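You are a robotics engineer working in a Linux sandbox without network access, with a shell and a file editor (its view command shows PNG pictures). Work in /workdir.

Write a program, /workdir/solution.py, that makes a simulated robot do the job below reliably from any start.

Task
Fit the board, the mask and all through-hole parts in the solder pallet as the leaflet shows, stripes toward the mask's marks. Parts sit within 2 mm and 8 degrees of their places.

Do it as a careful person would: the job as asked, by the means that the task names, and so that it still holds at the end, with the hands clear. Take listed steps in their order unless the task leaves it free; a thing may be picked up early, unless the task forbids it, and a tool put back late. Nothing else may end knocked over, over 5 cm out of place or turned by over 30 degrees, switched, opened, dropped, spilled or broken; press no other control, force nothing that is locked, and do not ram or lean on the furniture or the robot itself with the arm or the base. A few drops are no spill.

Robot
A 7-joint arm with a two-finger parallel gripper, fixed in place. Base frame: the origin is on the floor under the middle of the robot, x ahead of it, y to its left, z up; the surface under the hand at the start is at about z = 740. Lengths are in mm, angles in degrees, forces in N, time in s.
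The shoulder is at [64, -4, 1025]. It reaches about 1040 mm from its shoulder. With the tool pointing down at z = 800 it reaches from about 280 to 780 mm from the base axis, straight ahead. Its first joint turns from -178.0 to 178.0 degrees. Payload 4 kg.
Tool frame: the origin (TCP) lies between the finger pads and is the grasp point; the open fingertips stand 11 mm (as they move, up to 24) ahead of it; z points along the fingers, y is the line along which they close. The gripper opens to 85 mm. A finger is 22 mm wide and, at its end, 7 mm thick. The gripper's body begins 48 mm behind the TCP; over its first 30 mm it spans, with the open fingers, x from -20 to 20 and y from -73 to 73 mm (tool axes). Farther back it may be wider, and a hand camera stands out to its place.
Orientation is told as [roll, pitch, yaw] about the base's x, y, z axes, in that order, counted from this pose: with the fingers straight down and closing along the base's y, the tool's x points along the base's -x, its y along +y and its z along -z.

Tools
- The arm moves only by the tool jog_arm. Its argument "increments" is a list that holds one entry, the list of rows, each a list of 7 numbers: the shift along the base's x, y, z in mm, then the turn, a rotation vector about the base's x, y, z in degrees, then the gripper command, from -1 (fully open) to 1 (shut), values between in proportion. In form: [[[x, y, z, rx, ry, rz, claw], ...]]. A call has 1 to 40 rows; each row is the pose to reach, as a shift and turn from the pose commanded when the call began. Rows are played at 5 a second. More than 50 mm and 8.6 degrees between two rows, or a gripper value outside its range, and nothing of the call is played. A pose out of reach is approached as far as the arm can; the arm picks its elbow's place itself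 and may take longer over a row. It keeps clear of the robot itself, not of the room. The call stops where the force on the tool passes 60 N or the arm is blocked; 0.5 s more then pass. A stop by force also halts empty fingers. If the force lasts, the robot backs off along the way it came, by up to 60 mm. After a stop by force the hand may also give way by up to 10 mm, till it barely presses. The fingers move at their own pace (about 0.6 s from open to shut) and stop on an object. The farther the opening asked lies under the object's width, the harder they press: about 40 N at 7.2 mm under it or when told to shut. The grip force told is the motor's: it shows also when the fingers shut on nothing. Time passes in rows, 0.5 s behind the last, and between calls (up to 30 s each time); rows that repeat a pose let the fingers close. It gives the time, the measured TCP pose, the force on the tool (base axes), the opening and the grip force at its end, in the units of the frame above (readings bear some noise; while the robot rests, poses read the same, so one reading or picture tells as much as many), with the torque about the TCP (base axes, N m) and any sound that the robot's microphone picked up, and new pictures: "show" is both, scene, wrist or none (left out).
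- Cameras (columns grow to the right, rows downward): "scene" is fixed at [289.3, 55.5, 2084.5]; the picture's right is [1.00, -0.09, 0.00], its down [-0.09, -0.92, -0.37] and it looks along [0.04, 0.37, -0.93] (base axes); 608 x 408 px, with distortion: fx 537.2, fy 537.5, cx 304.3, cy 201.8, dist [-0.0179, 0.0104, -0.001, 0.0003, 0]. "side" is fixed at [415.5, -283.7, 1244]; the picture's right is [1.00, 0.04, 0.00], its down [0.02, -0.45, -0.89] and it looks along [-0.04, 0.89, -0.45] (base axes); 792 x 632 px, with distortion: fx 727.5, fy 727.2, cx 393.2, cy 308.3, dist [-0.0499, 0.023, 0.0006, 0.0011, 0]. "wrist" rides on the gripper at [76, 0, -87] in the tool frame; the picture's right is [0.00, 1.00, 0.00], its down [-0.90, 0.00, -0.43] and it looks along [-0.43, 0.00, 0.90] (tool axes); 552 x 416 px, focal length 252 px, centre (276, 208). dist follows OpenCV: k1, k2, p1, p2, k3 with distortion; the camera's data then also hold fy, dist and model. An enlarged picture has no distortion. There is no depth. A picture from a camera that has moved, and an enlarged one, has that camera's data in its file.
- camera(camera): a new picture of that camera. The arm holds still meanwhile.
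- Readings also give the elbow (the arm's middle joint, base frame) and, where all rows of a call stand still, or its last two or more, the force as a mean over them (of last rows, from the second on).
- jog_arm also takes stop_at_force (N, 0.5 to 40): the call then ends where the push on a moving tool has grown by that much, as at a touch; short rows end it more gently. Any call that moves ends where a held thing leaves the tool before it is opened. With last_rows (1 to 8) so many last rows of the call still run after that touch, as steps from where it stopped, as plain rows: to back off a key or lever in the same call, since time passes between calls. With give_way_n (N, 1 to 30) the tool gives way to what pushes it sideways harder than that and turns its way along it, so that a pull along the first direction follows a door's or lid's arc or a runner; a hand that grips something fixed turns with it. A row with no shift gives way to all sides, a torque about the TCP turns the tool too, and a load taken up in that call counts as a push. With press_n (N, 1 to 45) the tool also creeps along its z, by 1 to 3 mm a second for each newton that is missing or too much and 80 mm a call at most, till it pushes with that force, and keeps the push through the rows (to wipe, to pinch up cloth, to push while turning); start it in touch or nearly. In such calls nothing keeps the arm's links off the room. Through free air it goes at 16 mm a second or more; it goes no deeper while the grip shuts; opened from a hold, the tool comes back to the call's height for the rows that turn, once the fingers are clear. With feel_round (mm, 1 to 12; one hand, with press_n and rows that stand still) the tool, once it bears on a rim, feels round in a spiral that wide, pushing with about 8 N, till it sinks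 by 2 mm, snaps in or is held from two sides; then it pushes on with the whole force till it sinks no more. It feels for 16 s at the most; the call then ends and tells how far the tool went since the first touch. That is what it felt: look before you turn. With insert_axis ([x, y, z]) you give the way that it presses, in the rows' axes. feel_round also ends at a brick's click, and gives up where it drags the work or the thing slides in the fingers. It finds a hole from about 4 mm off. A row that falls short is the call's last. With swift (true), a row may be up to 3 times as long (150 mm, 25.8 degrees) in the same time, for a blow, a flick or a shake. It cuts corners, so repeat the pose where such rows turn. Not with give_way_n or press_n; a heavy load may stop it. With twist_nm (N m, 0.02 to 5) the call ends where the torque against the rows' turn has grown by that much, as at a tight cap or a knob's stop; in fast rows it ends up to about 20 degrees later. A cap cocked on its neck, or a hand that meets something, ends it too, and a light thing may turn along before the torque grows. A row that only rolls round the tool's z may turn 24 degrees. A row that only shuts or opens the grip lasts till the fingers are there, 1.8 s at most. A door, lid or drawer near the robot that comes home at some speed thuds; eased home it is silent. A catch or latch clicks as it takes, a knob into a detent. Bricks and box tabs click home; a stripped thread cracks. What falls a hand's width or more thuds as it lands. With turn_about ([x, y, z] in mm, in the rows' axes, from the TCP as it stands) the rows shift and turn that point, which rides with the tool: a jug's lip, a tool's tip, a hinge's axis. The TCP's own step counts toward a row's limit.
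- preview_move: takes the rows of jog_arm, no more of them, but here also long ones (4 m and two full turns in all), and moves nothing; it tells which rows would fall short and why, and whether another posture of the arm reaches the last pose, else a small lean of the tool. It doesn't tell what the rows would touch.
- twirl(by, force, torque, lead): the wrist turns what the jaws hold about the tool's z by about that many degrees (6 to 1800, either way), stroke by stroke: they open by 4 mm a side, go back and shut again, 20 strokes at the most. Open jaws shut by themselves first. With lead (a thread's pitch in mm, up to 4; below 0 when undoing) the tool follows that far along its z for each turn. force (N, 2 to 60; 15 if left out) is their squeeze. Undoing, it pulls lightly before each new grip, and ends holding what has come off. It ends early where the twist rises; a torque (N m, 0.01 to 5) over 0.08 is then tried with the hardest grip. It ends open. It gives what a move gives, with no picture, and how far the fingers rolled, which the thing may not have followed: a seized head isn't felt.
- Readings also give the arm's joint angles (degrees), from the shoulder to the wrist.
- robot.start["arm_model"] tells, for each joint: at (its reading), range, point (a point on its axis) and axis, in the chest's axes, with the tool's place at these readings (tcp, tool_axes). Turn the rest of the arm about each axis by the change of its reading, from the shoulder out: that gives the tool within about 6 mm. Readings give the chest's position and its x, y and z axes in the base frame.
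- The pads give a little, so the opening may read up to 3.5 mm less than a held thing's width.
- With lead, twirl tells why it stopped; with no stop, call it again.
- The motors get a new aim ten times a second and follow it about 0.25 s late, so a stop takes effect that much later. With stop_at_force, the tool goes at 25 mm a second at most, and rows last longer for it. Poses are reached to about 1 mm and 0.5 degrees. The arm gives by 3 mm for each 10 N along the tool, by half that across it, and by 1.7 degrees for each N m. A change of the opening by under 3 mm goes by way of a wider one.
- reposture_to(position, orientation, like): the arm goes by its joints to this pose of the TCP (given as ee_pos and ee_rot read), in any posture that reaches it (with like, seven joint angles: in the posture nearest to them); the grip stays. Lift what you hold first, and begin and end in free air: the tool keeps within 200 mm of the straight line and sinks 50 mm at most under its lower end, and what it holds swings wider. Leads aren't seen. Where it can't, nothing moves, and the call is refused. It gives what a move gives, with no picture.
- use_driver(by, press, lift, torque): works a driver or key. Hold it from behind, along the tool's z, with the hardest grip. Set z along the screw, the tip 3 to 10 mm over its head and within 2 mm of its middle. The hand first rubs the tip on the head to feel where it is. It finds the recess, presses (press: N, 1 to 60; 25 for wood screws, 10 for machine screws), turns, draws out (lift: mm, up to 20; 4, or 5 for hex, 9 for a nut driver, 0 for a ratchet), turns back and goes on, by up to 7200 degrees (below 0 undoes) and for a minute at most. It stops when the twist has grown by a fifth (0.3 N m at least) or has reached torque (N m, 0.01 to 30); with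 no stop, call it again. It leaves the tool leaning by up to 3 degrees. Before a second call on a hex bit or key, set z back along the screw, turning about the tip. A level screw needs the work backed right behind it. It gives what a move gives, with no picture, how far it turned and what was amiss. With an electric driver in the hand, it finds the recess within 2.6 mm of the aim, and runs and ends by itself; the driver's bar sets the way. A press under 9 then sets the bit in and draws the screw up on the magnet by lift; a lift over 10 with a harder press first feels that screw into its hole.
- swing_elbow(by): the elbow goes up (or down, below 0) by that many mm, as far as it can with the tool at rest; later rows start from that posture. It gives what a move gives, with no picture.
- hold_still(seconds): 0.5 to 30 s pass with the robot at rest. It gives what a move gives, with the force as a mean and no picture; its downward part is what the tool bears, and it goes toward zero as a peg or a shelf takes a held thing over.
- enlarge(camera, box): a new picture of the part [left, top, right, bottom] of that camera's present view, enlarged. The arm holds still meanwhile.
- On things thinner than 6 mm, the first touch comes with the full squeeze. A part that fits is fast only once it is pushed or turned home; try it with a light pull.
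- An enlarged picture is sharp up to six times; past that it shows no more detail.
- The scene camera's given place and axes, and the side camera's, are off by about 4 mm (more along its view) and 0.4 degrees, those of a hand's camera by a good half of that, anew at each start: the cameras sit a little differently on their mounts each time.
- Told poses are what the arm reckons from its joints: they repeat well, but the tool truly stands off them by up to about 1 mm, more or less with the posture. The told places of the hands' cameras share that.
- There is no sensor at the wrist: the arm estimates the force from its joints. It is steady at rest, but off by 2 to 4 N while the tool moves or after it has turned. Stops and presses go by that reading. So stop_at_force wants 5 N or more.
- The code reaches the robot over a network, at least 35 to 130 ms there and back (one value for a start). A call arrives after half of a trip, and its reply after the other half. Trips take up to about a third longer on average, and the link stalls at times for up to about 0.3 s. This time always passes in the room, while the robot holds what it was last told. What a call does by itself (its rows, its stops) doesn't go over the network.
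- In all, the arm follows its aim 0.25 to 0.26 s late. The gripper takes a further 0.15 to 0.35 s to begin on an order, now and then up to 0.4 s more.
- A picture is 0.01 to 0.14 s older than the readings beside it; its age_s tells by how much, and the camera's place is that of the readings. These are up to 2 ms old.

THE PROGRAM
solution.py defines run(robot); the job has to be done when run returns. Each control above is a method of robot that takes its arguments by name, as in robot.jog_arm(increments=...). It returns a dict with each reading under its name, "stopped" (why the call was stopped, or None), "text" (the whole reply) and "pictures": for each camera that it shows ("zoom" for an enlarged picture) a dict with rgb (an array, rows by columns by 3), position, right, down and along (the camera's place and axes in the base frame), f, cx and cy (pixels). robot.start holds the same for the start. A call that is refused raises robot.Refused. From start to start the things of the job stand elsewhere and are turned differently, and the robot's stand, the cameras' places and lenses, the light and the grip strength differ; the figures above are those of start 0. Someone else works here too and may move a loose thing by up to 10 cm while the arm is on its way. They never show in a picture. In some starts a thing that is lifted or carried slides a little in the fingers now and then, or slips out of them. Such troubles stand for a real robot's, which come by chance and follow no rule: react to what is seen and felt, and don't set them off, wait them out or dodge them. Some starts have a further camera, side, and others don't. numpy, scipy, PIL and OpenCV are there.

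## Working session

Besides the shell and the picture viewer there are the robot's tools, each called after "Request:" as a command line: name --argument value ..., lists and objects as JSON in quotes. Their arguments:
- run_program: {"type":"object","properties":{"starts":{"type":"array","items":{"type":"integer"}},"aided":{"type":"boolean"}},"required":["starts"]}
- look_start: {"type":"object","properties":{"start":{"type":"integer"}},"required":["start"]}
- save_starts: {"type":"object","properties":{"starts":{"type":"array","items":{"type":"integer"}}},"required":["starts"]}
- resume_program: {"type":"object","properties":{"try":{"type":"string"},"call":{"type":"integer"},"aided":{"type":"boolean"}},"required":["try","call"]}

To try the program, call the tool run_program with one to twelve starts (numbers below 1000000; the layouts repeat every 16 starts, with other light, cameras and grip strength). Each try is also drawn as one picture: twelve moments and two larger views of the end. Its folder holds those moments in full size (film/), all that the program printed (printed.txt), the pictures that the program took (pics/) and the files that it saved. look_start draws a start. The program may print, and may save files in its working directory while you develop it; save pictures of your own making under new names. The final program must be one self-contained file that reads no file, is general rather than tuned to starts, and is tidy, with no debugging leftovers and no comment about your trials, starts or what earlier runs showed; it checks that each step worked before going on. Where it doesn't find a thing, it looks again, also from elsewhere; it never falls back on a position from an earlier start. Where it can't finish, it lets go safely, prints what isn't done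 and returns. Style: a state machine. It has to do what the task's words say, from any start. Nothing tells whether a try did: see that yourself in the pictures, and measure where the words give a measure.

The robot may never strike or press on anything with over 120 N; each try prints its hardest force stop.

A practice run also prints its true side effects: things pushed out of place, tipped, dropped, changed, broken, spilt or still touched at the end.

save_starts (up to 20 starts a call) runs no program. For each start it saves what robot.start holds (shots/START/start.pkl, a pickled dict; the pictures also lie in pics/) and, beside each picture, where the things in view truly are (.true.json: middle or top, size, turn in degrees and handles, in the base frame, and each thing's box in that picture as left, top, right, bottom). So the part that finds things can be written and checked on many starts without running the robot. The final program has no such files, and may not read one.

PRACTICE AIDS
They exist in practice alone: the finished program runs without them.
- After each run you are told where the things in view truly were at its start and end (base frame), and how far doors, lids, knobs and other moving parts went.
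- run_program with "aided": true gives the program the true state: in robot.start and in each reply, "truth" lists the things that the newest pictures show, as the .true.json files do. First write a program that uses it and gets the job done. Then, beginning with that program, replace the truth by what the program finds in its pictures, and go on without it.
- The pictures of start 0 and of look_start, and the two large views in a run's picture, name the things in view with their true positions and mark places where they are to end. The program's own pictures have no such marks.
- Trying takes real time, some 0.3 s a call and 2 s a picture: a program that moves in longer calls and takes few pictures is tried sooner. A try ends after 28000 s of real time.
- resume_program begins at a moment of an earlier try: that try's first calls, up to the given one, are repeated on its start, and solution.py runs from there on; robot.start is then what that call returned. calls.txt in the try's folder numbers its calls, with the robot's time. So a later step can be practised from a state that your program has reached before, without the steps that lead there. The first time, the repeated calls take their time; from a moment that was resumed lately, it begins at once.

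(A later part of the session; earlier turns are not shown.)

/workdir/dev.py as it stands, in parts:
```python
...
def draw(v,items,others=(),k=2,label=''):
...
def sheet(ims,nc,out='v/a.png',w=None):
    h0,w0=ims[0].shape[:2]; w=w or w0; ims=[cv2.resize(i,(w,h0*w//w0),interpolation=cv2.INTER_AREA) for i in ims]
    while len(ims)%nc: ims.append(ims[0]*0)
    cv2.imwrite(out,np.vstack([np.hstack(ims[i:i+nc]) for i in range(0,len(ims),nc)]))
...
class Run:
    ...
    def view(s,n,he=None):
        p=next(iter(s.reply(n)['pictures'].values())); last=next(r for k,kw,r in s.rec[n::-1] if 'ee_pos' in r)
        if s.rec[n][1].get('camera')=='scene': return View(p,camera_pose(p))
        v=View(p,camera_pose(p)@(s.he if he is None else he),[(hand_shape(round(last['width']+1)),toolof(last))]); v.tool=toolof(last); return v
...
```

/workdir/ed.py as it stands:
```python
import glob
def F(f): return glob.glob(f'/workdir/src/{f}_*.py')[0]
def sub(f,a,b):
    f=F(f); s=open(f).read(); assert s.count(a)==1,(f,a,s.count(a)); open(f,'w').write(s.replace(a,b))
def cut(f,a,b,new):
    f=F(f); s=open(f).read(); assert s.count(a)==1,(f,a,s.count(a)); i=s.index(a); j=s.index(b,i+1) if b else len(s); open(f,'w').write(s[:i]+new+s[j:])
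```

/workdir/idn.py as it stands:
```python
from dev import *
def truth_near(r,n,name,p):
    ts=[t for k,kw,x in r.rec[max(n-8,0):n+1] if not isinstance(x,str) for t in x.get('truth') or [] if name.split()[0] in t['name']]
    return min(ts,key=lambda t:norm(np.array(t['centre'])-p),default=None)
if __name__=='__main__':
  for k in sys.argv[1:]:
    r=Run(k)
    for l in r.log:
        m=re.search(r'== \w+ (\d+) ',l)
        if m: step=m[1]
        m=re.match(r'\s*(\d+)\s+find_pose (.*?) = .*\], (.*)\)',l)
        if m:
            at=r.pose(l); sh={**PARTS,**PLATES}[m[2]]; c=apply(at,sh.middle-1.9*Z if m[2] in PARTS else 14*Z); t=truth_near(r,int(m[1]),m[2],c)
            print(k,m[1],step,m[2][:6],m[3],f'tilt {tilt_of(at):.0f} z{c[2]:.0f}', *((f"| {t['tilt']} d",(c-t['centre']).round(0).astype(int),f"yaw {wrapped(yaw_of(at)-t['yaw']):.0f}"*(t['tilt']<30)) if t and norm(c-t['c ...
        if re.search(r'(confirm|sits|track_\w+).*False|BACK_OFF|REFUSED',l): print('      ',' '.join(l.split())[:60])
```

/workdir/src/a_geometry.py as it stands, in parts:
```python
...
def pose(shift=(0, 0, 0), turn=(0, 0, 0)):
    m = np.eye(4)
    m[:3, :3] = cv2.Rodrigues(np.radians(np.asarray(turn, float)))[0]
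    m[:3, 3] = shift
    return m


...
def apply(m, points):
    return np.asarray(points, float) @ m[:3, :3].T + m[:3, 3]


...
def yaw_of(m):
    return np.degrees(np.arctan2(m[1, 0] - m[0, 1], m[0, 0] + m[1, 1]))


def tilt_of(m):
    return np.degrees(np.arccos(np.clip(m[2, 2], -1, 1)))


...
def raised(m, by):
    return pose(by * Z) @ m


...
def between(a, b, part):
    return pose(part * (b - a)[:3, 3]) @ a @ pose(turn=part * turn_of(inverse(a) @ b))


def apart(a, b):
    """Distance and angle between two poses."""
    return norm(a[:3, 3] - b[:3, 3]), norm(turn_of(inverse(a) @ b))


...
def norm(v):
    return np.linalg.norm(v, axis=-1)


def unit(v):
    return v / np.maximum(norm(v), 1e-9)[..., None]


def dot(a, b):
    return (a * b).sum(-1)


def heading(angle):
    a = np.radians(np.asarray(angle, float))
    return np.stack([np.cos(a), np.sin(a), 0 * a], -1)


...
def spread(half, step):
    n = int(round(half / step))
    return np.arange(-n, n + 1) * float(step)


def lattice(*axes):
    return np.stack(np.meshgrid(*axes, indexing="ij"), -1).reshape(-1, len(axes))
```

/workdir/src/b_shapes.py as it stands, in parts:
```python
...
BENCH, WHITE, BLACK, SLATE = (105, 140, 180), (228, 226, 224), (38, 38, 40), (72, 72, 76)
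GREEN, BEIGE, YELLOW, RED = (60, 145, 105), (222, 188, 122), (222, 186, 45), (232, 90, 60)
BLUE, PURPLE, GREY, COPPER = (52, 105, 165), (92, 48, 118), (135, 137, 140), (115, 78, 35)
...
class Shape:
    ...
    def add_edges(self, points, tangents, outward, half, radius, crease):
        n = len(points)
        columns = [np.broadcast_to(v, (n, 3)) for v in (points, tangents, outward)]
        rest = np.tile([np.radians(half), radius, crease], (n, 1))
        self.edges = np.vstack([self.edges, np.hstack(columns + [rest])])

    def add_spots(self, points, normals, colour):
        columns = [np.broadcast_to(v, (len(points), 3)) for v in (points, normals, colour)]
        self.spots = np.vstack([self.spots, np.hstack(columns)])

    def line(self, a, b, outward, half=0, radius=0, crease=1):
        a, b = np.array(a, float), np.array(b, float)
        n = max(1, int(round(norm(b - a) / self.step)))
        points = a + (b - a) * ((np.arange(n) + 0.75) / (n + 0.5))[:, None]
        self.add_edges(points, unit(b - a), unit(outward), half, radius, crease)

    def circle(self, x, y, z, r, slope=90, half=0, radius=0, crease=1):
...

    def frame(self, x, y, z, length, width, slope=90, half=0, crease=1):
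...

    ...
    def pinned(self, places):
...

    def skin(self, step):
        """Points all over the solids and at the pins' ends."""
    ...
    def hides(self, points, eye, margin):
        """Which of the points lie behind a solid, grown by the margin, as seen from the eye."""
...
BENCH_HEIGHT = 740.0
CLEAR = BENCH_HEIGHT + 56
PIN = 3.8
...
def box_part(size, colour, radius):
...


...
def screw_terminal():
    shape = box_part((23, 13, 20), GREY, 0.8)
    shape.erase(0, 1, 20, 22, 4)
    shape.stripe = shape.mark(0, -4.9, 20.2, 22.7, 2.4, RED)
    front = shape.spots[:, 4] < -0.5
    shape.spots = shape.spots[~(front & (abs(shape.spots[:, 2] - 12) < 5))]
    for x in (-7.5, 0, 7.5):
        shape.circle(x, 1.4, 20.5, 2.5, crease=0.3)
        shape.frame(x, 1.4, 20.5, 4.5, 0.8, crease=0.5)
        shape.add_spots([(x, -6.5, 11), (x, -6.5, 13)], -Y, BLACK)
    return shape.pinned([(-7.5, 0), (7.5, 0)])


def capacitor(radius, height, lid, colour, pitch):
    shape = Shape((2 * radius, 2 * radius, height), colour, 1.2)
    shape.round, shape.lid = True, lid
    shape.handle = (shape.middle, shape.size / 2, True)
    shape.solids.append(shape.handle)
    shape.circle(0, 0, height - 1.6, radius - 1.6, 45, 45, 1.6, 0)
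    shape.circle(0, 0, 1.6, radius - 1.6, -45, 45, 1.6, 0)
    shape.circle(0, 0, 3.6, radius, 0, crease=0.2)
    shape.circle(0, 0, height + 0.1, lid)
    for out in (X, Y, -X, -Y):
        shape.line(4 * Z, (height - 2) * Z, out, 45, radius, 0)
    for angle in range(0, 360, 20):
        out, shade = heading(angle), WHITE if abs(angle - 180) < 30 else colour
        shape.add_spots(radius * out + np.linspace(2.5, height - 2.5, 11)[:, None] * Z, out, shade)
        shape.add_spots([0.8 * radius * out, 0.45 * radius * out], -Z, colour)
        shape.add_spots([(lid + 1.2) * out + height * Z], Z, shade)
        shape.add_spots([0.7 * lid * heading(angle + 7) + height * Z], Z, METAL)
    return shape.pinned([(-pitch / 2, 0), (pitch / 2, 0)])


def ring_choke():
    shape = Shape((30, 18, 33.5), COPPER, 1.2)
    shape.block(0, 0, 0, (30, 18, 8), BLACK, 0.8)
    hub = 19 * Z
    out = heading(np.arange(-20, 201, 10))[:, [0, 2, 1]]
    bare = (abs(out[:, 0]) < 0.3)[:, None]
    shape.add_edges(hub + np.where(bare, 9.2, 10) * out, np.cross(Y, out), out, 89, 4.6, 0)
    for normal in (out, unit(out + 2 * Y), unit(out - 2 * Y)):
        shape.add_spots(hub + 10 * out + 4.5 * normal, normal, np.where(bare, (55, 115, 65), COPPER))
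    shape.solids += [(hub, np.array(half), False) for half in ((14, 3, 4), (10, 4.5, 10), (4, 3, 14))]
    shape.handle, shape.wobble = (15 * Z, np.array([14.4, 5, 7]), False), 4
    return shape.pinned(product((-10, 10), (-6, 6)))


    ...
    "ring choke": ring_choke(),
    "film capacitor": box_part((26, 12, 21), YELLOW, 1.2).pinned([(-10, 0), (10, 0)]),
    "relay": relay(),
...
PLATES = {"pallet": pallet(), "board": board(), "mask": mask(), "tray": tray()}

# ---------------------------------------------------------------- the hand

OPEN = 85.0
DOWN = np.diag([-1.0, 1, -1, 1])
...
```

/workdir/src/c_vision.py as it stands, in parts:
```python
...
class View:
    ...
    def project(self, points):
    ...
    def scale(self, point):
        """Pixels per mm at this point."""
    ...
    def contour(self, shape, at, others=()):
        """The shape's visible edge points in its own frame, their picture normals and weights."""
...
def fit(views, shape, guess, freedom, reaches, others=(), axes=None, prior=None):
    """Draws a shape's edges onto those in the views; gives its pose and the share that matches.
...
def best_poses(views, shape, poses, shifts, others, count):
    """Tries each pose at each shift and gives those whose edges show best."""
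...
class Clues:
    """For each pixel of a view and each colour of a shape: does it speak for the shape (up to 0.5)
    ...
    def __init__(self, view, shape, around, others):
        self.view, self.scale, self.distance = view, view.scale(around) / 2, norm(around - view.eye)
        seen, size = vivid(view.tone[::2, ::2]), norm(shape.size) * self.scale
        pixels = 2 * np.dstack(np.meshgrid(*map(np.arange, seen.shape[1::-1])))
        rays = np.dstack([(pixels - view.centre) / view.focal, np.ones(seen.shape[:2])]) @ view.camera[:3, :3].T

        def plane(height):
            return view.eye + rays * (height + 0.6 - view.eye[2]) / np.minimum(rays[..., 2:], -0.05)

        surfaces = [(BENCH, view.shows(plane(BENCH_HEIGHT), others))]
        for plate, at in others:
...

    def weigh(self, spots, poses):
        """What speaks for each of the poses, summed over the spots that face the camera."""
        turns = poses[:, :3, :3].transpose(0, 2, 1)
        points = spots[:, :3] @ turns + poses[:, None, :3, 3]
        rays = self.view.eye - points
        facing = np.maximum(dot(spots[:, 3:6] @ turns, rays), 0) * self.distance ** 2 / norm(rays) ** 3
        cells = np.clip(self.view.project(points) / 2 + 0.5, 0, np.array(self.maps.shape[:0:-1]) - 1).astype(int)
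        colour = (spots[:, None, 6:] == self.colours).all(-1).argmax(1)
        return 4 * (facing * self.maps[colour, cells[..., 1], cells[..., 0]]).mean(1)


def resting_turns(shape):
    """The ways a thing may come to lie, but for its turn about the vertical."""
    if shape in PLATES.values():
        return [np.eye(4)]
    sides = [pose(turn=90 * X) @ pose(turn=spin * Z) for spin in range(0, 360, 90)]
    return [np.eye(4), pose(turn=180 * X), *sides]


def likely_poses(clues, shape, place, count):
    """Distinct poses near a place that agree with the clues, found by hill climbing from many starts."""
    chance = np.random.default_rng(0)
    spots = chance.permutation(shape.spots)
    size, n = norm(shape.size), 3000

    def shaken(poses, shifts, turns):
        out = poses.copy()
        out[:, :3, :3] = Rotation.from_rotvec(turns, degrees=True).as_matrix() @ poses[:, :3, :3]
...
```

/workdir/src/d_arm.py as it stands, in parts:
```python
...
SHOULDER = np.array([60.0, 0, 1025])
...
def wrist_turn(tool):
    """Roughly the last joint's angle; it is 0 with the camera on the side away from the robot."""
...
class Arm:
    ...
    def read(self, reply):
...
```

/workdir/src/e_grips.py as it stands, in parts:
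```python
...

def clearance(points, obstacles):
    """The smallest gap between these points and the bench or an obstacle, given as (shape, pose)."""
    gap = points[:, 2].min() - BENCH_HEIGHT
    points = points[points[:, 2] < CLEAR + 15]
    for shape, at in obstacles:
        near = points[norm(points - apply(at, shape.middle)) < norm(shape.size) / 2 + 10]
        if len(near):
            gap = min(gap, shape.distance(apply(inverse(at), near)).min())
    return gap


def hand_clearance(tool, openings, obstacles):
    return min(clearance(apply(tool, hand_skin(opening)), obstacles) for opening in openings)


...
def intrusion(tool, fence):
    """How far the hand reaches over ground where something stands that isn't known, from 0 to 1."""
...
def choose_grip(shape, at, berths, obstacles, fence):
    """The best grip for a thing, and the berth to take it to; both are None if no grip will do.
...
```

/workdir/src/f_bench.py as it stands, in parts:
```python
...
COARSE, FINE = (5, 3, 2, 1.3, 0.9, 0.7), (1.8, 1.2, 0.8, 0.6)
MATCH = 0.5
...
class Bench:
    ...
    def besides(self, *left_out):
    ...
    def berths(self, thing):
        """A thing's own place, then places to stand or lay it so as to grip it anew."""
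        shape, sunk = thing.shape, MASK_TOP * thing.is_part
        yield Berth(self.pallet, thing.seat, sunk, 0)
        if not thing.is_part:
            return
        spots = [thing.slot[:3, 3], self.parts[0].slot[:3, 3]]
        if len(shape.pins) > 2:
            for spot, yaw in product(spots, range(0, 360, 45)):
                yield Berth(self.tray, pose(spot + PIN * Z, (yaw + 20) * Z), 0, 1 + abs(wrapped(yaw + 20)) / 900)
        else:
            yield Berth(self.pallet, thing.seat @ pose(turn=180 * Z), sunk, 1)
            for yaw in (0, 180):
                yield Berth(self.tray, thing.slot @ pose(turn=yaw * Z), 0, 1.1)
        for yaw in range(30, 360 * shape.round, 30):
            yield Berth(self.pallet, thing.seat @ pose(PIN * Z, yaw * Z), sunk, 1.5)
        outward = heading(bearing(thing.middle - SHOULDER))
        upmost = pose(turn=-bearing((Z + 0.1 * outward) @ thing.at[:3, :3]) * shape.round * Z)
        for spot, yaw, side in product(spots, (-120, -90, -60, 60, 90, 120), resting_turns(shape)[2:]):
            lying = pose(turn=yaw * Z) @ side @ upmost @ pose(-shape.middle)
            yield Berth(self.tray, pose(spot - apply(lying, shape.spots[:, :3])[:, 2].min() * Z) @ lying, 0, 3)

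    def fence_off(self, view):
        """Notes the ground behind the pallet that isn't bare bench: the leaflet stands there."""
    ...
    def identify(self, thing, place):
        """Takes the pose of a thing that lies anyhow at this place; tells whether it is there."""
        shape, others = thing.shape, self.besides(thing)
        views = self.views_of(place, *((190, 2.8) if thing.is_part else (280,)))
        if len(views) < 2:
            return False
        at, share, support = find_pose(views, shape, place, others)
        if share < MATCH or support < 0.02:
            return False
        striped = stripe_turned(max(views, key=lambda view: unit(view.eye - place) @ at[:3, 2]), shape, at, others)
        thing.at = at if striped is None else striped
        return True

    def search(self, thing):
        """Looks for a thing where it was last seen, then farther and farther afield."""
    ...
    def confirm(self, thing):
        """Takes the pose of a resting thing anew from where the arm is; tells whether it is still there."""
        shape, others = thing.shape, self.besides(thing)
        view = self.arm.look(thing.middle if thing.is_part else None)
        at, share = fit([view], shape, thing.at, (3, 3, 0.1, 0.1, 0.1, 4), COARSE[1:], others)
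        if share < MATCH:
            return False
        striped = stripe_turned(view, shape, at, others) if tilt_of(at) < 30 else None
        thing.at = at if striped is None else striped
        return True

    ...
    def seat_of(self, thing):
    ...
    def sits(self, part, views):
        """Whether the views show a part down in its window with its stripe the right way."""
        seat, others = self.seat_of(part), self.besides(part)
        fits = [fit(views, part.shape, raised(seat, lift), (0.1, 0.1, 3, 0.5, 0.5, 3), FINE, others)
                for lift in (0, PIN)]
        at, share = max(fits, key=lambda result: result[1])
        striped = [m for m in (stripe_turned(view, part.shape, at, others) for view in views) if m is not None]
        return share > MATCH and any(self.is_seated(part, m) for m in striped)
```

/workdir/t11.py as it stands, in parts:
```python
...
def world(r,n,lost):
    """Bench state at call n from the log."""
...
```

View /workdir/v/a.png

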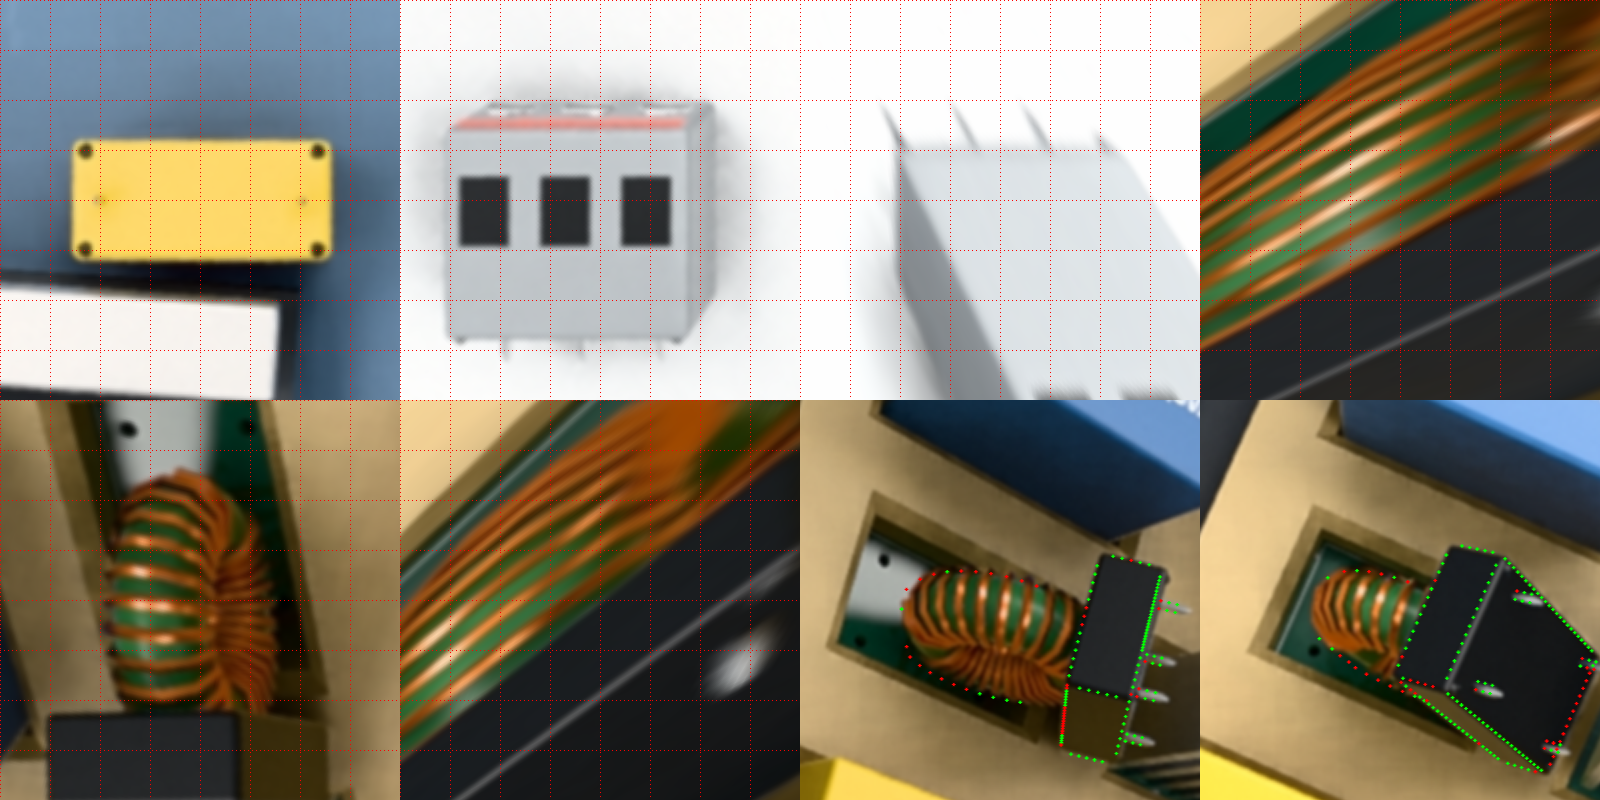

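```bash
cd /workdir && python3 - <<'E'
from ed import *
cut('b','''    front = shape.spots[:, 4] < -0.5''','def capacitor','''    for x in (-7.6, 0, 7.6):
        shape.circle(x, 1.4, 20.5, 2.5, crease=0.3)
        shape.frame(x, 1.4, 20.5, 4.5, 0.8, crease=0.5)
        entry = (x, -6.5, 12.2) + np.array([X + Z, X - Z, -X - Z, Z - X]) * (2.3, 0, 3.2)
        for a, b in zip(entry, np.roll(entry, 1, 0)):
            shape.line(a, b, -Y, crease=0.7)
        shape.spots[(abs(shape.spots[:, :3] - entry.mean(0)) < (2.3, 0.1, 3.2)).all(1), 6:] = BLACK
    return shape.pinned([(-7.6, 0), (0, 0), (7.6, 0)])


def film_capacitor():
    shape = box_part((26, 12, 21), YELLOW, 1.2)
    for x, y in product((-11.6, 11.6), (-4.9, 4.9)):
        shape.circle(x, y, 0, 0.8, -90)
    return shape.pinned([(-10, 0), (10, 0)])


''')
sub('b','box_part((26, 12, 21), YELLOW, 1.2).pinned([(-10, 0), (10, 0)]),','film_capacitor(),')
cut('b','''    out = heading(np.arange(-20, 201, 10))''','''    shape.solids += [(hub''','''    out = heading(np.arange(-40, 221, 10))[:, [0, 2, 1]]
    bare = (abs(out[:, 0]) < 0.3)[:, None]
    for side in (Y, -Y):
        shape.add_edges(hub + np.where(bare, 9.2, 10) * out, np.cross(Y, out), unit(out + side), 45, 4.6, 0)
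    for normal in (out, unit(out + Y), unit(out - Y), Y, -Y):
        shape.add_spots(hub + 10 * out + 4.5 * normal, normal, np.where(bare, (55, 115, 65), COPPER))
''')
sub('f','if len(shape.pins) > 2:','if len(shape.pins) == 4:')
cut('c','    def weigh(self, spots, poses):','def resting_turns','''    def weigh(self, spots, poses):
        """What speaks for each of the poses, summed over the spots that the camera sees."""
        points = spots[:, :3] @ poses[:, :3, :3].transpose(0, 2, 1) + poses[:, None, :3, 3]
        eyes = (self.view.eye - poses[:, None, :3, 3]) @ poses[:, :3, :3]
        rays = eyes - spots[:, :3]
        area = np.maximum(dot(spots[:, 3:6], rays), 0) * self.distance ** 2 / norm(rays) ** 3
        if len(self.shape.solids) > 2:
            i, j = np.nonzero(area)
            area[i, j] *= ~self.shape.hides(spots[j, :3], eyes[i, 0], -1.5)
        cells = np.clip(self.view.project(points) / 2 + 0.5, 0, np.array(self.maps.shape[:0:-1]) - 1).astype(int)
        colour = (spots[:, None, 6:] == self.colours).all(-1).argmax(1)
        return 4 * (area * self.maps[colour, cells[..., 1], cells[..., 0]]).mean(1)


''')
sub('c','''        self.view, self.scale, self.distance = view, view.scale(around) / 2, norm(around - view.eye)
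''','''        self.view, self.shape = view, shape
        self.distance, scale = norm(around - view.eye), view.scale(around) / 2
''')
s=open(F('c')).read().replace('self.scale','scale'); open(F('c'),'w').write(s)
cut('c','def likely_poses',None,'''def likely_poses(clues, shape, place, resting):
    """A few distinct poses near a place that agree with the clues, found by hill climbing from many starts."""
    chance = np.random.default_rng(0)
    spots = chance.permutation(shape.spots)
    size, n = norm(shape.size), 400

    def shaken(poses, shifts, turns):
        out = poses.copy()
        out[:, :3, :3] = Rotation.from_rotvec(turns, degrees=True).as_matrix() @ poses[:, :3, :3]
        out[:, :3, 3] += shifts + (poses - out)[:, :3, :3] @ shape.middle
        lowest = (out[:, 2, :3] @ spots[:150, :3].T).min(1)
        out[:, 2, 3] = np.clip(out[:, 2, 3], BENCH_HEIGHT - lowest, CLEAR - 8 - lowest)
        return out

    poses = np.tile(pose(place) @ resting @ pose(-shape.middle), (n, 1, 1))
    poses = shaken(poses, chance.normal(0, (size / 6, size / 6, 6), (n, 3)), chance.uniform(0, 360, (n, 1)) * Z)
    for step in np.geomspace(1, 0.14, 6):
        n = len(poses)
        some = spots[:np.clip(30000 // n, 120, 900)]
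        merits = sum(clue.weigh(some, poses) for clue in clues)
        for _ in range(round(5 / step)):
            trials = shaken(poses, *chance.normal(0, step, (2, n, 3)) * [[[size / 14]], [[12]]])
            new = sum(clue.weigh(some, trials) for clue in clues)
            poses, merits = np.where((new > merits)[:, None, None], trials, poses), np.maximum(new, merits)
        poses = poses[np.argsort(-merits)[:n // 2]]
    distinct = []
    for at in poses:
        if all(apart(at, other)[1] > 10 for other in distinct):
            distinct.append(at)
    return distinct[:3]


def edges_explained(views, shape, at, share, others):
    """A merit that grows with the length of the edges that match and falls with that of the rest."""
    shown = np.mean([view.contour(shape, at, others)[2].sum() for view in views])
    return (share - 0.4) * shown * shape.step / (2.8 * norm(shape.size))


def find_pose(views, shape, place, others, guesses):
    """The pose of a thing that lies anyhow near a place, the share of its edges that match, and a merit."""
    clues = [Clues(view, shape, place, others) for view in views]
    reaches = np.geomspace(norm(shape.size) / 50 + 2, 0.7, 6)

    def tried(start):
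        at, share = fit(views, shape, start, (4, 4, 4, 10, 10, 10), reaches, others)
        sunk = max(BENCH_HEIGHT - apply(at, shape.skin(8))[:, 2].min(),
                   -clearance(apply(at, shape.spots[:, :3]), others))
        support = np.mean([clue.weigh(shape.spots, at[None]) for clue in clues])
        return at, share, edges_explained(views, shape, at, share, others) + 2 * support - 0.1 * max(sunk - 1.5, 0)

    def best(starts):
        return max(map(tried, starts), key=lambda result: result[2])

    restings = resting_turns(shape)
    at = best([*guesses, *(at for resting in restings for at in likely_poses(clues, shape, place, resting))])[0]
    spins = [pose(turn=spin * Z) for spin in range(0, 360, 45 if shape.round else 180)]
    return best(at @ pose(shape.middle) @ over @ spin @ pose(-shape.middle) for over in restings[:2] for spin in spins)
''')
# move clearance into shapes
s=open(F('e')).read(); i=s.index('def clearance(points'); j=s.index('def hand_clearance'); blk=s[i:j]; open(F('e'),'w').write(s[:i]+s[j:])
sub('b','''
# ---------------------------------------------------------------- the hand
''','\n\n'+blk+'''# ---------------------------------------------------------------- the hand
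''')
sub('f','''        at, share, support = find_pose(views, shape, place, others)
        if share < MATCH or support < 0.02:''','''        at, share, merit = find_pose(views, shape, place, others, [] if thing.at is None else [thing.at])
        if share < 0.58 or merit < 0.3:''')
sub('f','''        at, share = fit([view], shape, thing.at, (3, 3, 0.1, 0.1, 0.1, 4), COARSE[1:], others)
''','''        starts = [thing.at] + best_poses([view], shape, [thing.at], lattice(spread(6, 0.4), spread(6, 0.4), [0]), others, 1)
        fits = [fit([view], shape, start, (3, 3, 0.1, 0.1, 0.1, 4), reaches, others)
                for start, reaches in zip(starts, (COARSE[1:], FINE))]
        at, share = max(fits, key=lambda result: result[1])
''')
sub('f','''        fits = [fit(views, part.shape, raised(seat, lift), (0.1, 0.1, 3, 0.5, 0.5, 3), FINE, others)
                for lift in (0, PIN)]
        at, share = max(fits, key=lambda result: result[1])
''','''        starts = seat, raised(seat, PIN), seat @ pose(2 * part.shape.middle, 180 * X)
        fits = [fit(views, part.shape, start, (0.1, 0.1, 3, 0.5, 0.5, 3), FINE, others) for start in starts]
        at, share = max(fits, key=lambda result: edges_explained(views, part.shape, *result, others))
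''')
E
cat > t14.py <<'E'
from t11 import *
from idn import truth_near
from multiprocessing import Pool
def one(a):
    k,n=a.split(':'); n=int(n); r=Run(k)
    for l in r.log:
        m=re.search(r'== \w+ (\d+) ',l)
        if m: step=int(m[1])
        if re.match(rf'\s*{n}\s+find_pose',l): old=r.pose(l); break
    b,t=world(r,n,step); calls=[c for c in r.files if n-8<c<=n][-4:]; views=[r.view(c) for c in calls]
    ds=[v.camera[:3,:3]@unit(np.r_[(v.limits/2-v.centre)/v.focal,1]) for v in views]; A=[np.eye(3)-np.outer(d,d) for d in ds]
    place=np.linalg.solve(sum(A),sum(a@v.eye for a,v in zip(A,views))) if t.is_part else old[:3,3]+(20,-20,-15)
    t0=time.time(); at,sh,me=find_pose(views,t.shape,place,b.besides(t),[])
    c=apply(at,t.shape.middle-1.9*Z if t.is_part else 14*Z); tr=truth_near(r,n,t.name,c)
    print(a,t.name[:6],f'{sh:.2f} {me:.2f} tilt {tilt_of(at):.0f}',*((f"| {tr['tilt']}",(c-tr['centre']).round().astype(int)) if tr and norm(c-tr['centre'])<40 else ()),f'old {apart(at,old)[1]:.0f} {time.time()-t0:.0f}s',flush=True)
    return cv2.resize(draw(views[1],[(t.shape,at)],b.besides(t),label=a)[116:716,252:852],(300,300),interpolation=cv2.INTER_AREA)
if __name__=='__main__': sheet(Pool(2).map(one,sys.argv[1:],1),6)
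E
export OMP_NUM_THREADS=1; python3 t14.py 14.4:70 14.13:37 $(for n in 133 144 215 469 504 597 652 679 1359 1386 814 833 868 887 1112 1142 1208 1231 1258 1710; do echo 14.3:$n; done)
```

```text
14.13:37 board 0.90 1.35 tilt 6 | 6 [-1  0  1] old 180 6s
14.4:70 mask 0.57 1.35 tilt 5 | 5 [-1  0  0] old 178 7s
14.3:144 large  0.46 -0.36 tilt 40 old 63 8s
14.3:133 large  0.72 0.04 tilt 147 old 74 10s
14.3:215 large  0.81 0.73 tilt 0 | 0 [-1 -1  1] old 5 13s
14.3:469 purple 0.86 0.62 tilt 1 | 0 [-1  0  0] old 19 13s
14.3:504 purple 0.52 -0.23 tilt 91 old 179 12s
14.3:597 purple 0.87 0.70 tilt 19 | 19 [-1 -1  0] old 3 14s
14.3:652 ring c 0.67 0.80 tilt 92 | 92 [-1 -1  0] old 101 21s
14.3:679 ring c 0.73 0.83 tilt 92 | 92 [-1 -1  0] old 92 21s
14.3:1359 ring c 0.78 0.62 tilt 123 | 124 [-2 -1 -1] old 0 18s
14.3:1386 ring c 0.67 0.79 tilt 93 | 92 [-2 -1 -1] old 98 15s
14.3:814 film c 0.39 -0.46 tilt 87 old 177 10s
14.3:833 film c 0.86 0.45 tilt 66 | 66 [-1 -1  0] old 0 10s
14.3:868 film c 0.29 -0.30 tilt 85 | 180 [1 6 2] old 142 11s
14.3:887 film c 0.85 1.06 tilt 179 | 180 [ 0 -1  1] old 180 12s
14.3:1142 screw  0.83 1.14 tilt 2 | 0 [-1  0  1] old 178 9s
14.3:1112 screw  0.83 1.02 tilt 89 | 90 [0 0 1] old 179 12s
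14.3:1208 screw  0.94 1.57 tilt 55 old 178 10s
14.3:1231 screw  0.88 1.17 tilt 91 old 179 12s
14.3:1258 screw  0.91 1.08 tilt 89 old 178 9s
14.3:1710 film c 0.95 0.24 tilt 0 | 0 [-1 -2  0] old 0 10s
```

```bash
cd /workdir && python3 - <<'E'
from ed import *
sub('f','if share < 0.58 or merit < 0.3:','if share < MATCH or merit < 0.25:')
sub('f','((190, 2.8) if thing.is_part else (280,))','((190, 2.8) if thing.is_part else (270, 1.3))')
sub('c','''        sunk = max(BENCH_HEIGHT - apply(at, shape.skin(8))[:, 2].min(),
                   -clearance(apply(at, shape.spots[:, :3]), others))
''','''        sunk = -min(clearance(apply(at, shape.skin(8)), ()), clearance(apply(at, shape.spots[:, :3]), solid))
''')
sub('c','''    reaches = np.geomspace(norm''','''    solid = [other for other in others if other[0] is not PLATES["mask"]]
    reaches = np.geomspace(norm''')
E
cat > t15.py <<'E'
from t11 import *
from multiprocessing import Pool
def trial(seed):
    g=np.random.default_rng(seed); k=['11.3','11.4','11.5','11.7','12.9','12.10','12.12','12.13','12.14','12.15','12.8'][seed%11]
    r=Run(k); step=g.integers(0,2); n=next(int(l.split()[0]) for l in r.log if f'APPROACH {step} ' in l)
    b,t=world(r,n,step); sh=t.shape
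    b0,_=world(r,25,0); b0.fence_off(r.view(1)); b.fence=b0.fence
    others=b.besides(t); mode=g.integers(2)
    if mode: at=pose(g.uniform(50,100)*heading(g.uniform(0,360)))@t.at@pose(turn=g.uniform(-30,30)*Z)
    else:
        at=between(t.at,b.seat_of(t),g.uniform())@pose(turn=g.normal(0,7,3)); at[2,3]=800
        for i in range(30): at=raised(at,-clearance(apply(at,sh.spots[:,:3]),others))
    t.at=at; grip,berth=choose_grip(sh,at,list(b.berths(t)),others,b.fence); h=apply(at,sh.handle[0])
    s=f'{k} {t.name} m{mode} r{norm((h-SHOULDER)[:2]):.0f} yaw{yaw_of(at):.0f} tilt{tilt_of(at):.0f}'
    if grip:
        T1,T2=at@grip.tool,berth.at@grip.tool; s+=f' l{tilt_of(T1@DOWN):.0f},{tilt_of(T2@DOWN):.0f} t{wrist_turn(T1):.0f},{wrist_turn(T2):.0f} in{intrusion(T1,b.fence):.1f},{intrusion(T2,b.fence):.1f}'
    return grip is not None,s
if __name__=='__main__':
    res=Pool(2).map(trial,range(160),1)
    for ok,s in res:
        if not ok or 'in0.0,0.0' not in s: print(ok,s)
    ims=[]
    for k in ['11.2','11.3','11.4','11.7','12.8','12.13','12.14','12.15']:
        r=Run(k); b,_=world(r,25,0); v=r.view(1); b.fence_off(v); im=draw(v,[],k=1)
        for p in v.project(b.fence): cv2.circle(im,tuple(p.astype(int).tolist()),1,(0,0,255),-1)
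        ims.append(im)
    sheet(ims,4,w=450)
E
export OMP_NUM_THREADS=1; time python3 t15.py
```

```text
False 12.10 mask m1 r915 yaw-54 tilt0
False 12.12 mask m1 r922 yaw-56 tilt0
False 11.3 mask m1 r954 yaw-57 tilt0
False 12.9 mask m1 r952 yaw-49 tilt0
False 12.15 mask m1 r909 yaw-54 tilt0
False 12.8 mask m1 r956 yaw-44 tilt0
True 12.10 mask m1 r947 yaw-67 tilt0 l65,65 t43,94 in0.4,0.0
real	2m35.972s
user	5m8.775s
sys	0m0.934s
```

View /workdir/v/a.png

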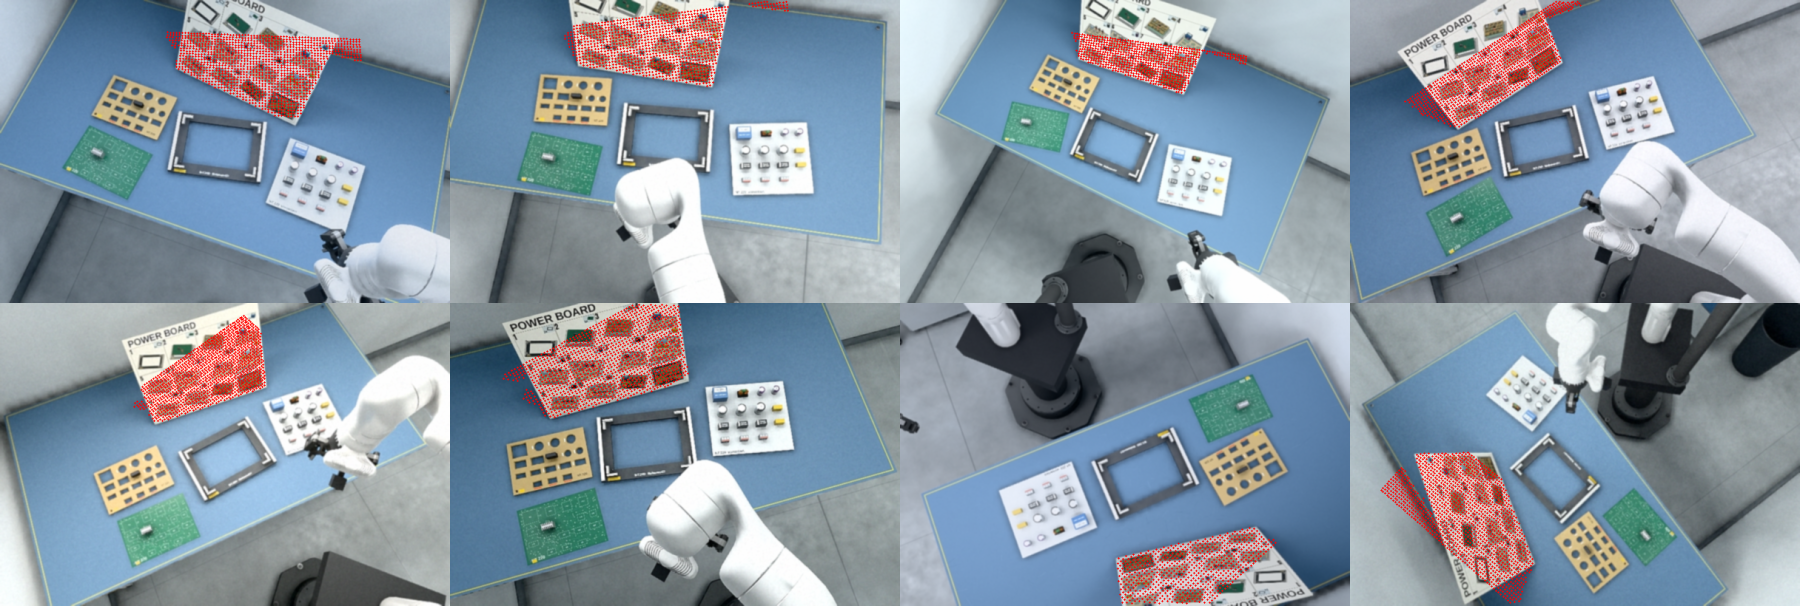

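```bash
cd /workdir && cat build.sh && wc -l src/*.py && cat src/z_dev.py && cat src/a_geometry.py
```

```text
#!/bin/bash
cd /workdir
if [ "$1" = final ]; then cat src/[a-y]_*.py > solution.py; else cat src/[a-z]_*.py > solution.py; fi
python3 -c "import ast;ast.parse(open('solution.py').read())" && python3 -B -c "import solution" && wc -l solution.py
  102 src/a_geometry.py
  379 src/b_shapes.py
  402 src/c_vision.py
  218 src/d_arm.py
  160 src/e_grips.py
  302 src/f_bench.py
  247 src/g_job.py
   96 src/z_dev.py
 1906 total


# ---- development wrapper (not part of the final program)
import pickle as _pk, time as _tm, traceback as _tb
np.set_printoptions(suppress=True, precision=2, linewidth=200)
_G = dict(n=0, t=0, log=None, rec=[], job=None, fits=[])
def _S(m): return 'None' if m is None else f'{m[:3,3]} {Rotation.from_matrix(m[:3,:3]).as_euler("xyz",degrees=True)}'
def _log(*a): print(f"{_G['n']:3d}", *a, file=_G['log'], flush=True)
def _name(shape): return next((k for k, v in {**PARTS, **PLATES}.items() if v is shape), '?')
def _fmt(r):
    if isinstance(r, np.ndarray) and r.shape == (4, 4): return _S(r)
    if isinstance(r, (tuple, list)): return '(' + ', '.join(_fmt(x) for x in r[:4]) + ')'
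    if isinstance(r, float): return f'{r:.2f}'
    if isinstance(r, Grip): return f'Grip {_S(r.tool @ DOWN)} {r.width} {r.opening}'
    if isinstance(r, Berth): return f'Berth {r.detour:.2f} {_S(r.at)}'
    if isinstance(r, Shape): return _name(r)
    if isinstance(r, Thing): return r.name
    if callable(r): return r.__name__
    return str(r)[:80]
class _Robot:
    def __init__(s, r): s._r = r; s.start = r.start; s.Refused = r.Refused; s._keep('start', {}, r.start)
    def _keep(s, k, kw, r):
        d = dict(r); d['pictures'] = {c: {a: b for a, b in p.items() if a != 'rgb'} for c, p in (r.get('pictures') or {}).items()}; _G['rec'].append((k, kw, d))
    def __getattr__(s, k):
        def f(**kw):
            _G['n'] += 1
            try: r = getattr(s._r, k)(**kw)
            except s.Refused as e:
                _G['rec'].append((k, kw, str(e))); _log('  REFUSED', k, e); print('REFUSED', _G['n'], e); raise
            s._keep(k, kw, r)
            if 'ee_pos' in r:
                _G['t'] = r['t']; rows = kw.get('increments', [[[0]*7]])[0]
                _log('     ', k[:3], len(rows), np.round(rows[-1], 1), kw.get('stop_at_force', ''), '->', r['ee_pos'], r['ee_rot'], 'F', r['force'], 'w', r['width'], 'j7', round(r['joint angles'][6]), 't', r['t'], r['stopped'] or '', r.get('sound') or '')
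                extra = {a: b for a, b in r.items() if a not in s.start and not a.startswith(('joints allow', 'mean force'))}
                if r['stopped'] or extra: _log('  !!', r['stopped'], extra)
            return r
        return f
def _wrap(owner, name, indent='    '):
    g = owner if isinstance(owner, dict) else None
    f = g[name] if g else getattr(owner, name)
    def w(*a, **k):
        t0 = _tm.process_time(); r = f(*a, **k)
        extra = ''
        if name == 'fit': extra = 'd ' + _S(inverse(a[2]) @ r[0]); _G.get('keep') and _G['fits'].append((_G['n'], a[0], a[1], r[0], r[1], a[5] if len(a) > 5 else ()))
        if name == 'in_hand' and r is not None:
            T = a[0].arm.tool; c = a[1].shape.handle[0]; extra = f'slid {(apply(r, c) - apply(a[3], c)) @ T[:3, :3]} {turn_of(r @ inverse(a[3])) @ T[:3, :3]}'
        _log(indent, name, *[_fmt(x) for x in a if isinstance(x, (Shape, Thing))], '=', _fmt(r), extra, f'{_tm.process_time() - t0:.1f}s' if _tm.process_time() - t0 > .5 else '')
        return r
    w.__name__ = name
    if g: g[name] = w
    else: setattr(owner, name, w)
def _state(name):
    f = getattr(Job, name)
    def w(self):
        _G['job'] = self
        _log('==', name.upper(), self.thing and f'{self.steps.index(self.thing)} {self.thing.name}', 't', _G['t'])
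        _G.setdefault('trail', []).append((name, self.thing and self.steps.index(self.thing), _G['n']))
        if name in _HOOKS: _HOOKS[name](self)
        return f(self)
    w.__name__ = name
    setattr(Job, name, w)
_DROP = 1.0
def _drop(job):
    g = _G.setdefault('rng', np.random.default_rng(int(job.robot.start['pictures']['wrist']['rgb'].sum()) + _SEED))
    seen = _G.setdefault('dropped', set())
    if job.thing in seen: return
    seen.add(job.thing); u, part = g.uniform(), g.uniform(0, 0.9)
    if u > _DROP: return
    arm = job.arm; arm.slide(raised(arm.aim, 8), 4)
    poses = arm.route(arm.cleared(job.tool_for(job.berth.at)), False)[:38]
    k = int(part * (len(poses) - 3)); claw = 1 - 2 * (job.grip.width + 10) / OPEN
    rows = [np.r_[(p - arm.aim)[:3, 3], turn_of(p @ inverse(arm.aim)), 1 if i < k else claw].tolist() for i, p in enumerate(poses[:k + 4])]
    arm.read(job.robot.jog_arm(increments=[rows])); arm.aim = arm.tool; arm.free_moves = 0
    _log('  DROPPED', k, len(poses))
    raise Slipped
_SEED = 0
_HOOKS = {'carry': _drop} if _DROP else {}
for _n in ('fit', 'find_pose', 'choose_berth', 'match_plate', 'mount_error', 'choose_grip', 'stripe_turned'): _wrap(globals(), _n)
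for _n in 'locate_plate calibrate track_pallet confirm in_hand sits search identify track_tray'.split():
    if hasattr(Bench, _n): _wrap(Bench, _n, '  ')
_wrap(Job, 'height_left', '  ')
for _n in 'survey calibrate choose locate search approach grasp carry align insert coax release verify after_slip inspect assess retire report back_off set_down'.split():
    if hasattr(Job, _n): _state(_n)
_run = run
def run(robot, log='log.txt'):
    _G['log'] = open(log, 'w'); t0 = _tm.time()
    try: _run(_Robot(robot))
    except Exception:
        print(_tb.format_exc()[-900:]); _log(_tb.format_exc())
    if log == 'log.txt': _pk.dump(_G['rec'], open('rec.pkl', 'wb'))
    by = {}
    for n, i, c in _G['trail']:
        if n != 'choose': by.setdefault(i, []).append(n)
    for i, v in by.items():
        if i is not None and ' '.join(x for x in v if x != 'plan').replace('locate approach', 'approach', int(i < 2)) != 'approach grasp carry align insert release verify': print(i, ' '.join(x[:5] for x in v).replace('appro grasp carry align inser', 'MOVE').replace('appro grasp carry after', 'DROP').replace('locat asses', 'loc').replace('relea verif', 'ok')[:(90 if _DROP else 400)])
    print('calls', _G['n'], 't', _G['t'], 'real', round(_tm.time() - t0), 'cpu', round(_tm.process_time()))
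"""Fits the power board, its placing mask and the through-hole parts in the solder pallet.

Lengths are in mm and angles in degrees. A pose is a 4 x 4 matrix. A thing's own frame has its
origin in the middle of its underside, x along its length and z up.
"""
from collections import Counter
from dataclasses import dataclass
from functools import lru_cache
from itertools import product

import cv2
import numpy as np
from scipy.optimize import least_squares
from scipy.spatial.transform import Rotation

# ---------------------------------------------------------------- poses

X, Y, Z = np.eye(3)


def pose(shift=(0, 0, 0), turn=(0, 0, 0)):
    m = np.eye(4)
    m[:3, :3] = cv2.Rodrigues(np.radians(np.asarray(turn, float)))[0]
    m[:3, 3] = shift
    return m


def inverse(m):
    return np.linalg.inv(m)


def apply(m, points):
    return np.asarray(points, float) @ m[:3, :3].T + m[:3, 3]


def turn_of(m):
    return Rotation.from_matrix(m[:3, :3]).as_rotvec(degrees=True)


def yaw_of(m):
    return np.degrees(np.arctan2(m[1, 0] - m[0, 1], m[0, 0] + m[1, 1]))


def tilt_of(m):
    return np.degrees(np.arccos(np.clip(m[2, 2], -1, 1)))


def levelled(m, z=None):
    return pose((m[0, 3], m[1, 3], m[2, 3] if z is None else z), yaw_of(m) * Z)


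def raised(m, by):
    return pose(by * Z) @ m


def turned(m, turn, about):
    """The pose turned about a point; both are told in the frame that the pose is told in."""
    return pose(about, turn) @ pose(-np.asarray(about)) @ m


def between(a, b, part):
    return pose(part * (b - a)[:3, 3]) @ a @ pose(turn=part * turn_of(inverse(a) @ b))


def apart(a, b):
    """Distance and angle between two poses."""
    return norm(a[:3, 3] - b[:3, 3]), norm(turn_of(inverse(a) @ b))


def wrapped(angle, period=360):
    return (angle + period / 2) % period - period / 2


def norm(v):
    return np.linalg.norm(v, axis=-1)


def unit(v):
    return v / np.maximum(norm(v), 1e-9)[..., None]


def dot(a, b):
    return (a * b).sum(-1)


def heading(angle):
    a = np.radians(np.asarray(angle, float))
    return np.stack([np.cos(a), np.sin(a), 0 * a], -1)


def bearing(v):
    return np.degrees(np.arctan2(v[1], v[0]))


def spread(half, step):
    n = int(round(half / step))
    return np.arange(-n, n + 1) * float(step)


def lattice(*axes):
    return np.stack(np.meshgrid(*axes, indexing="ij"), -1).reshape(-1, len(axes))
```

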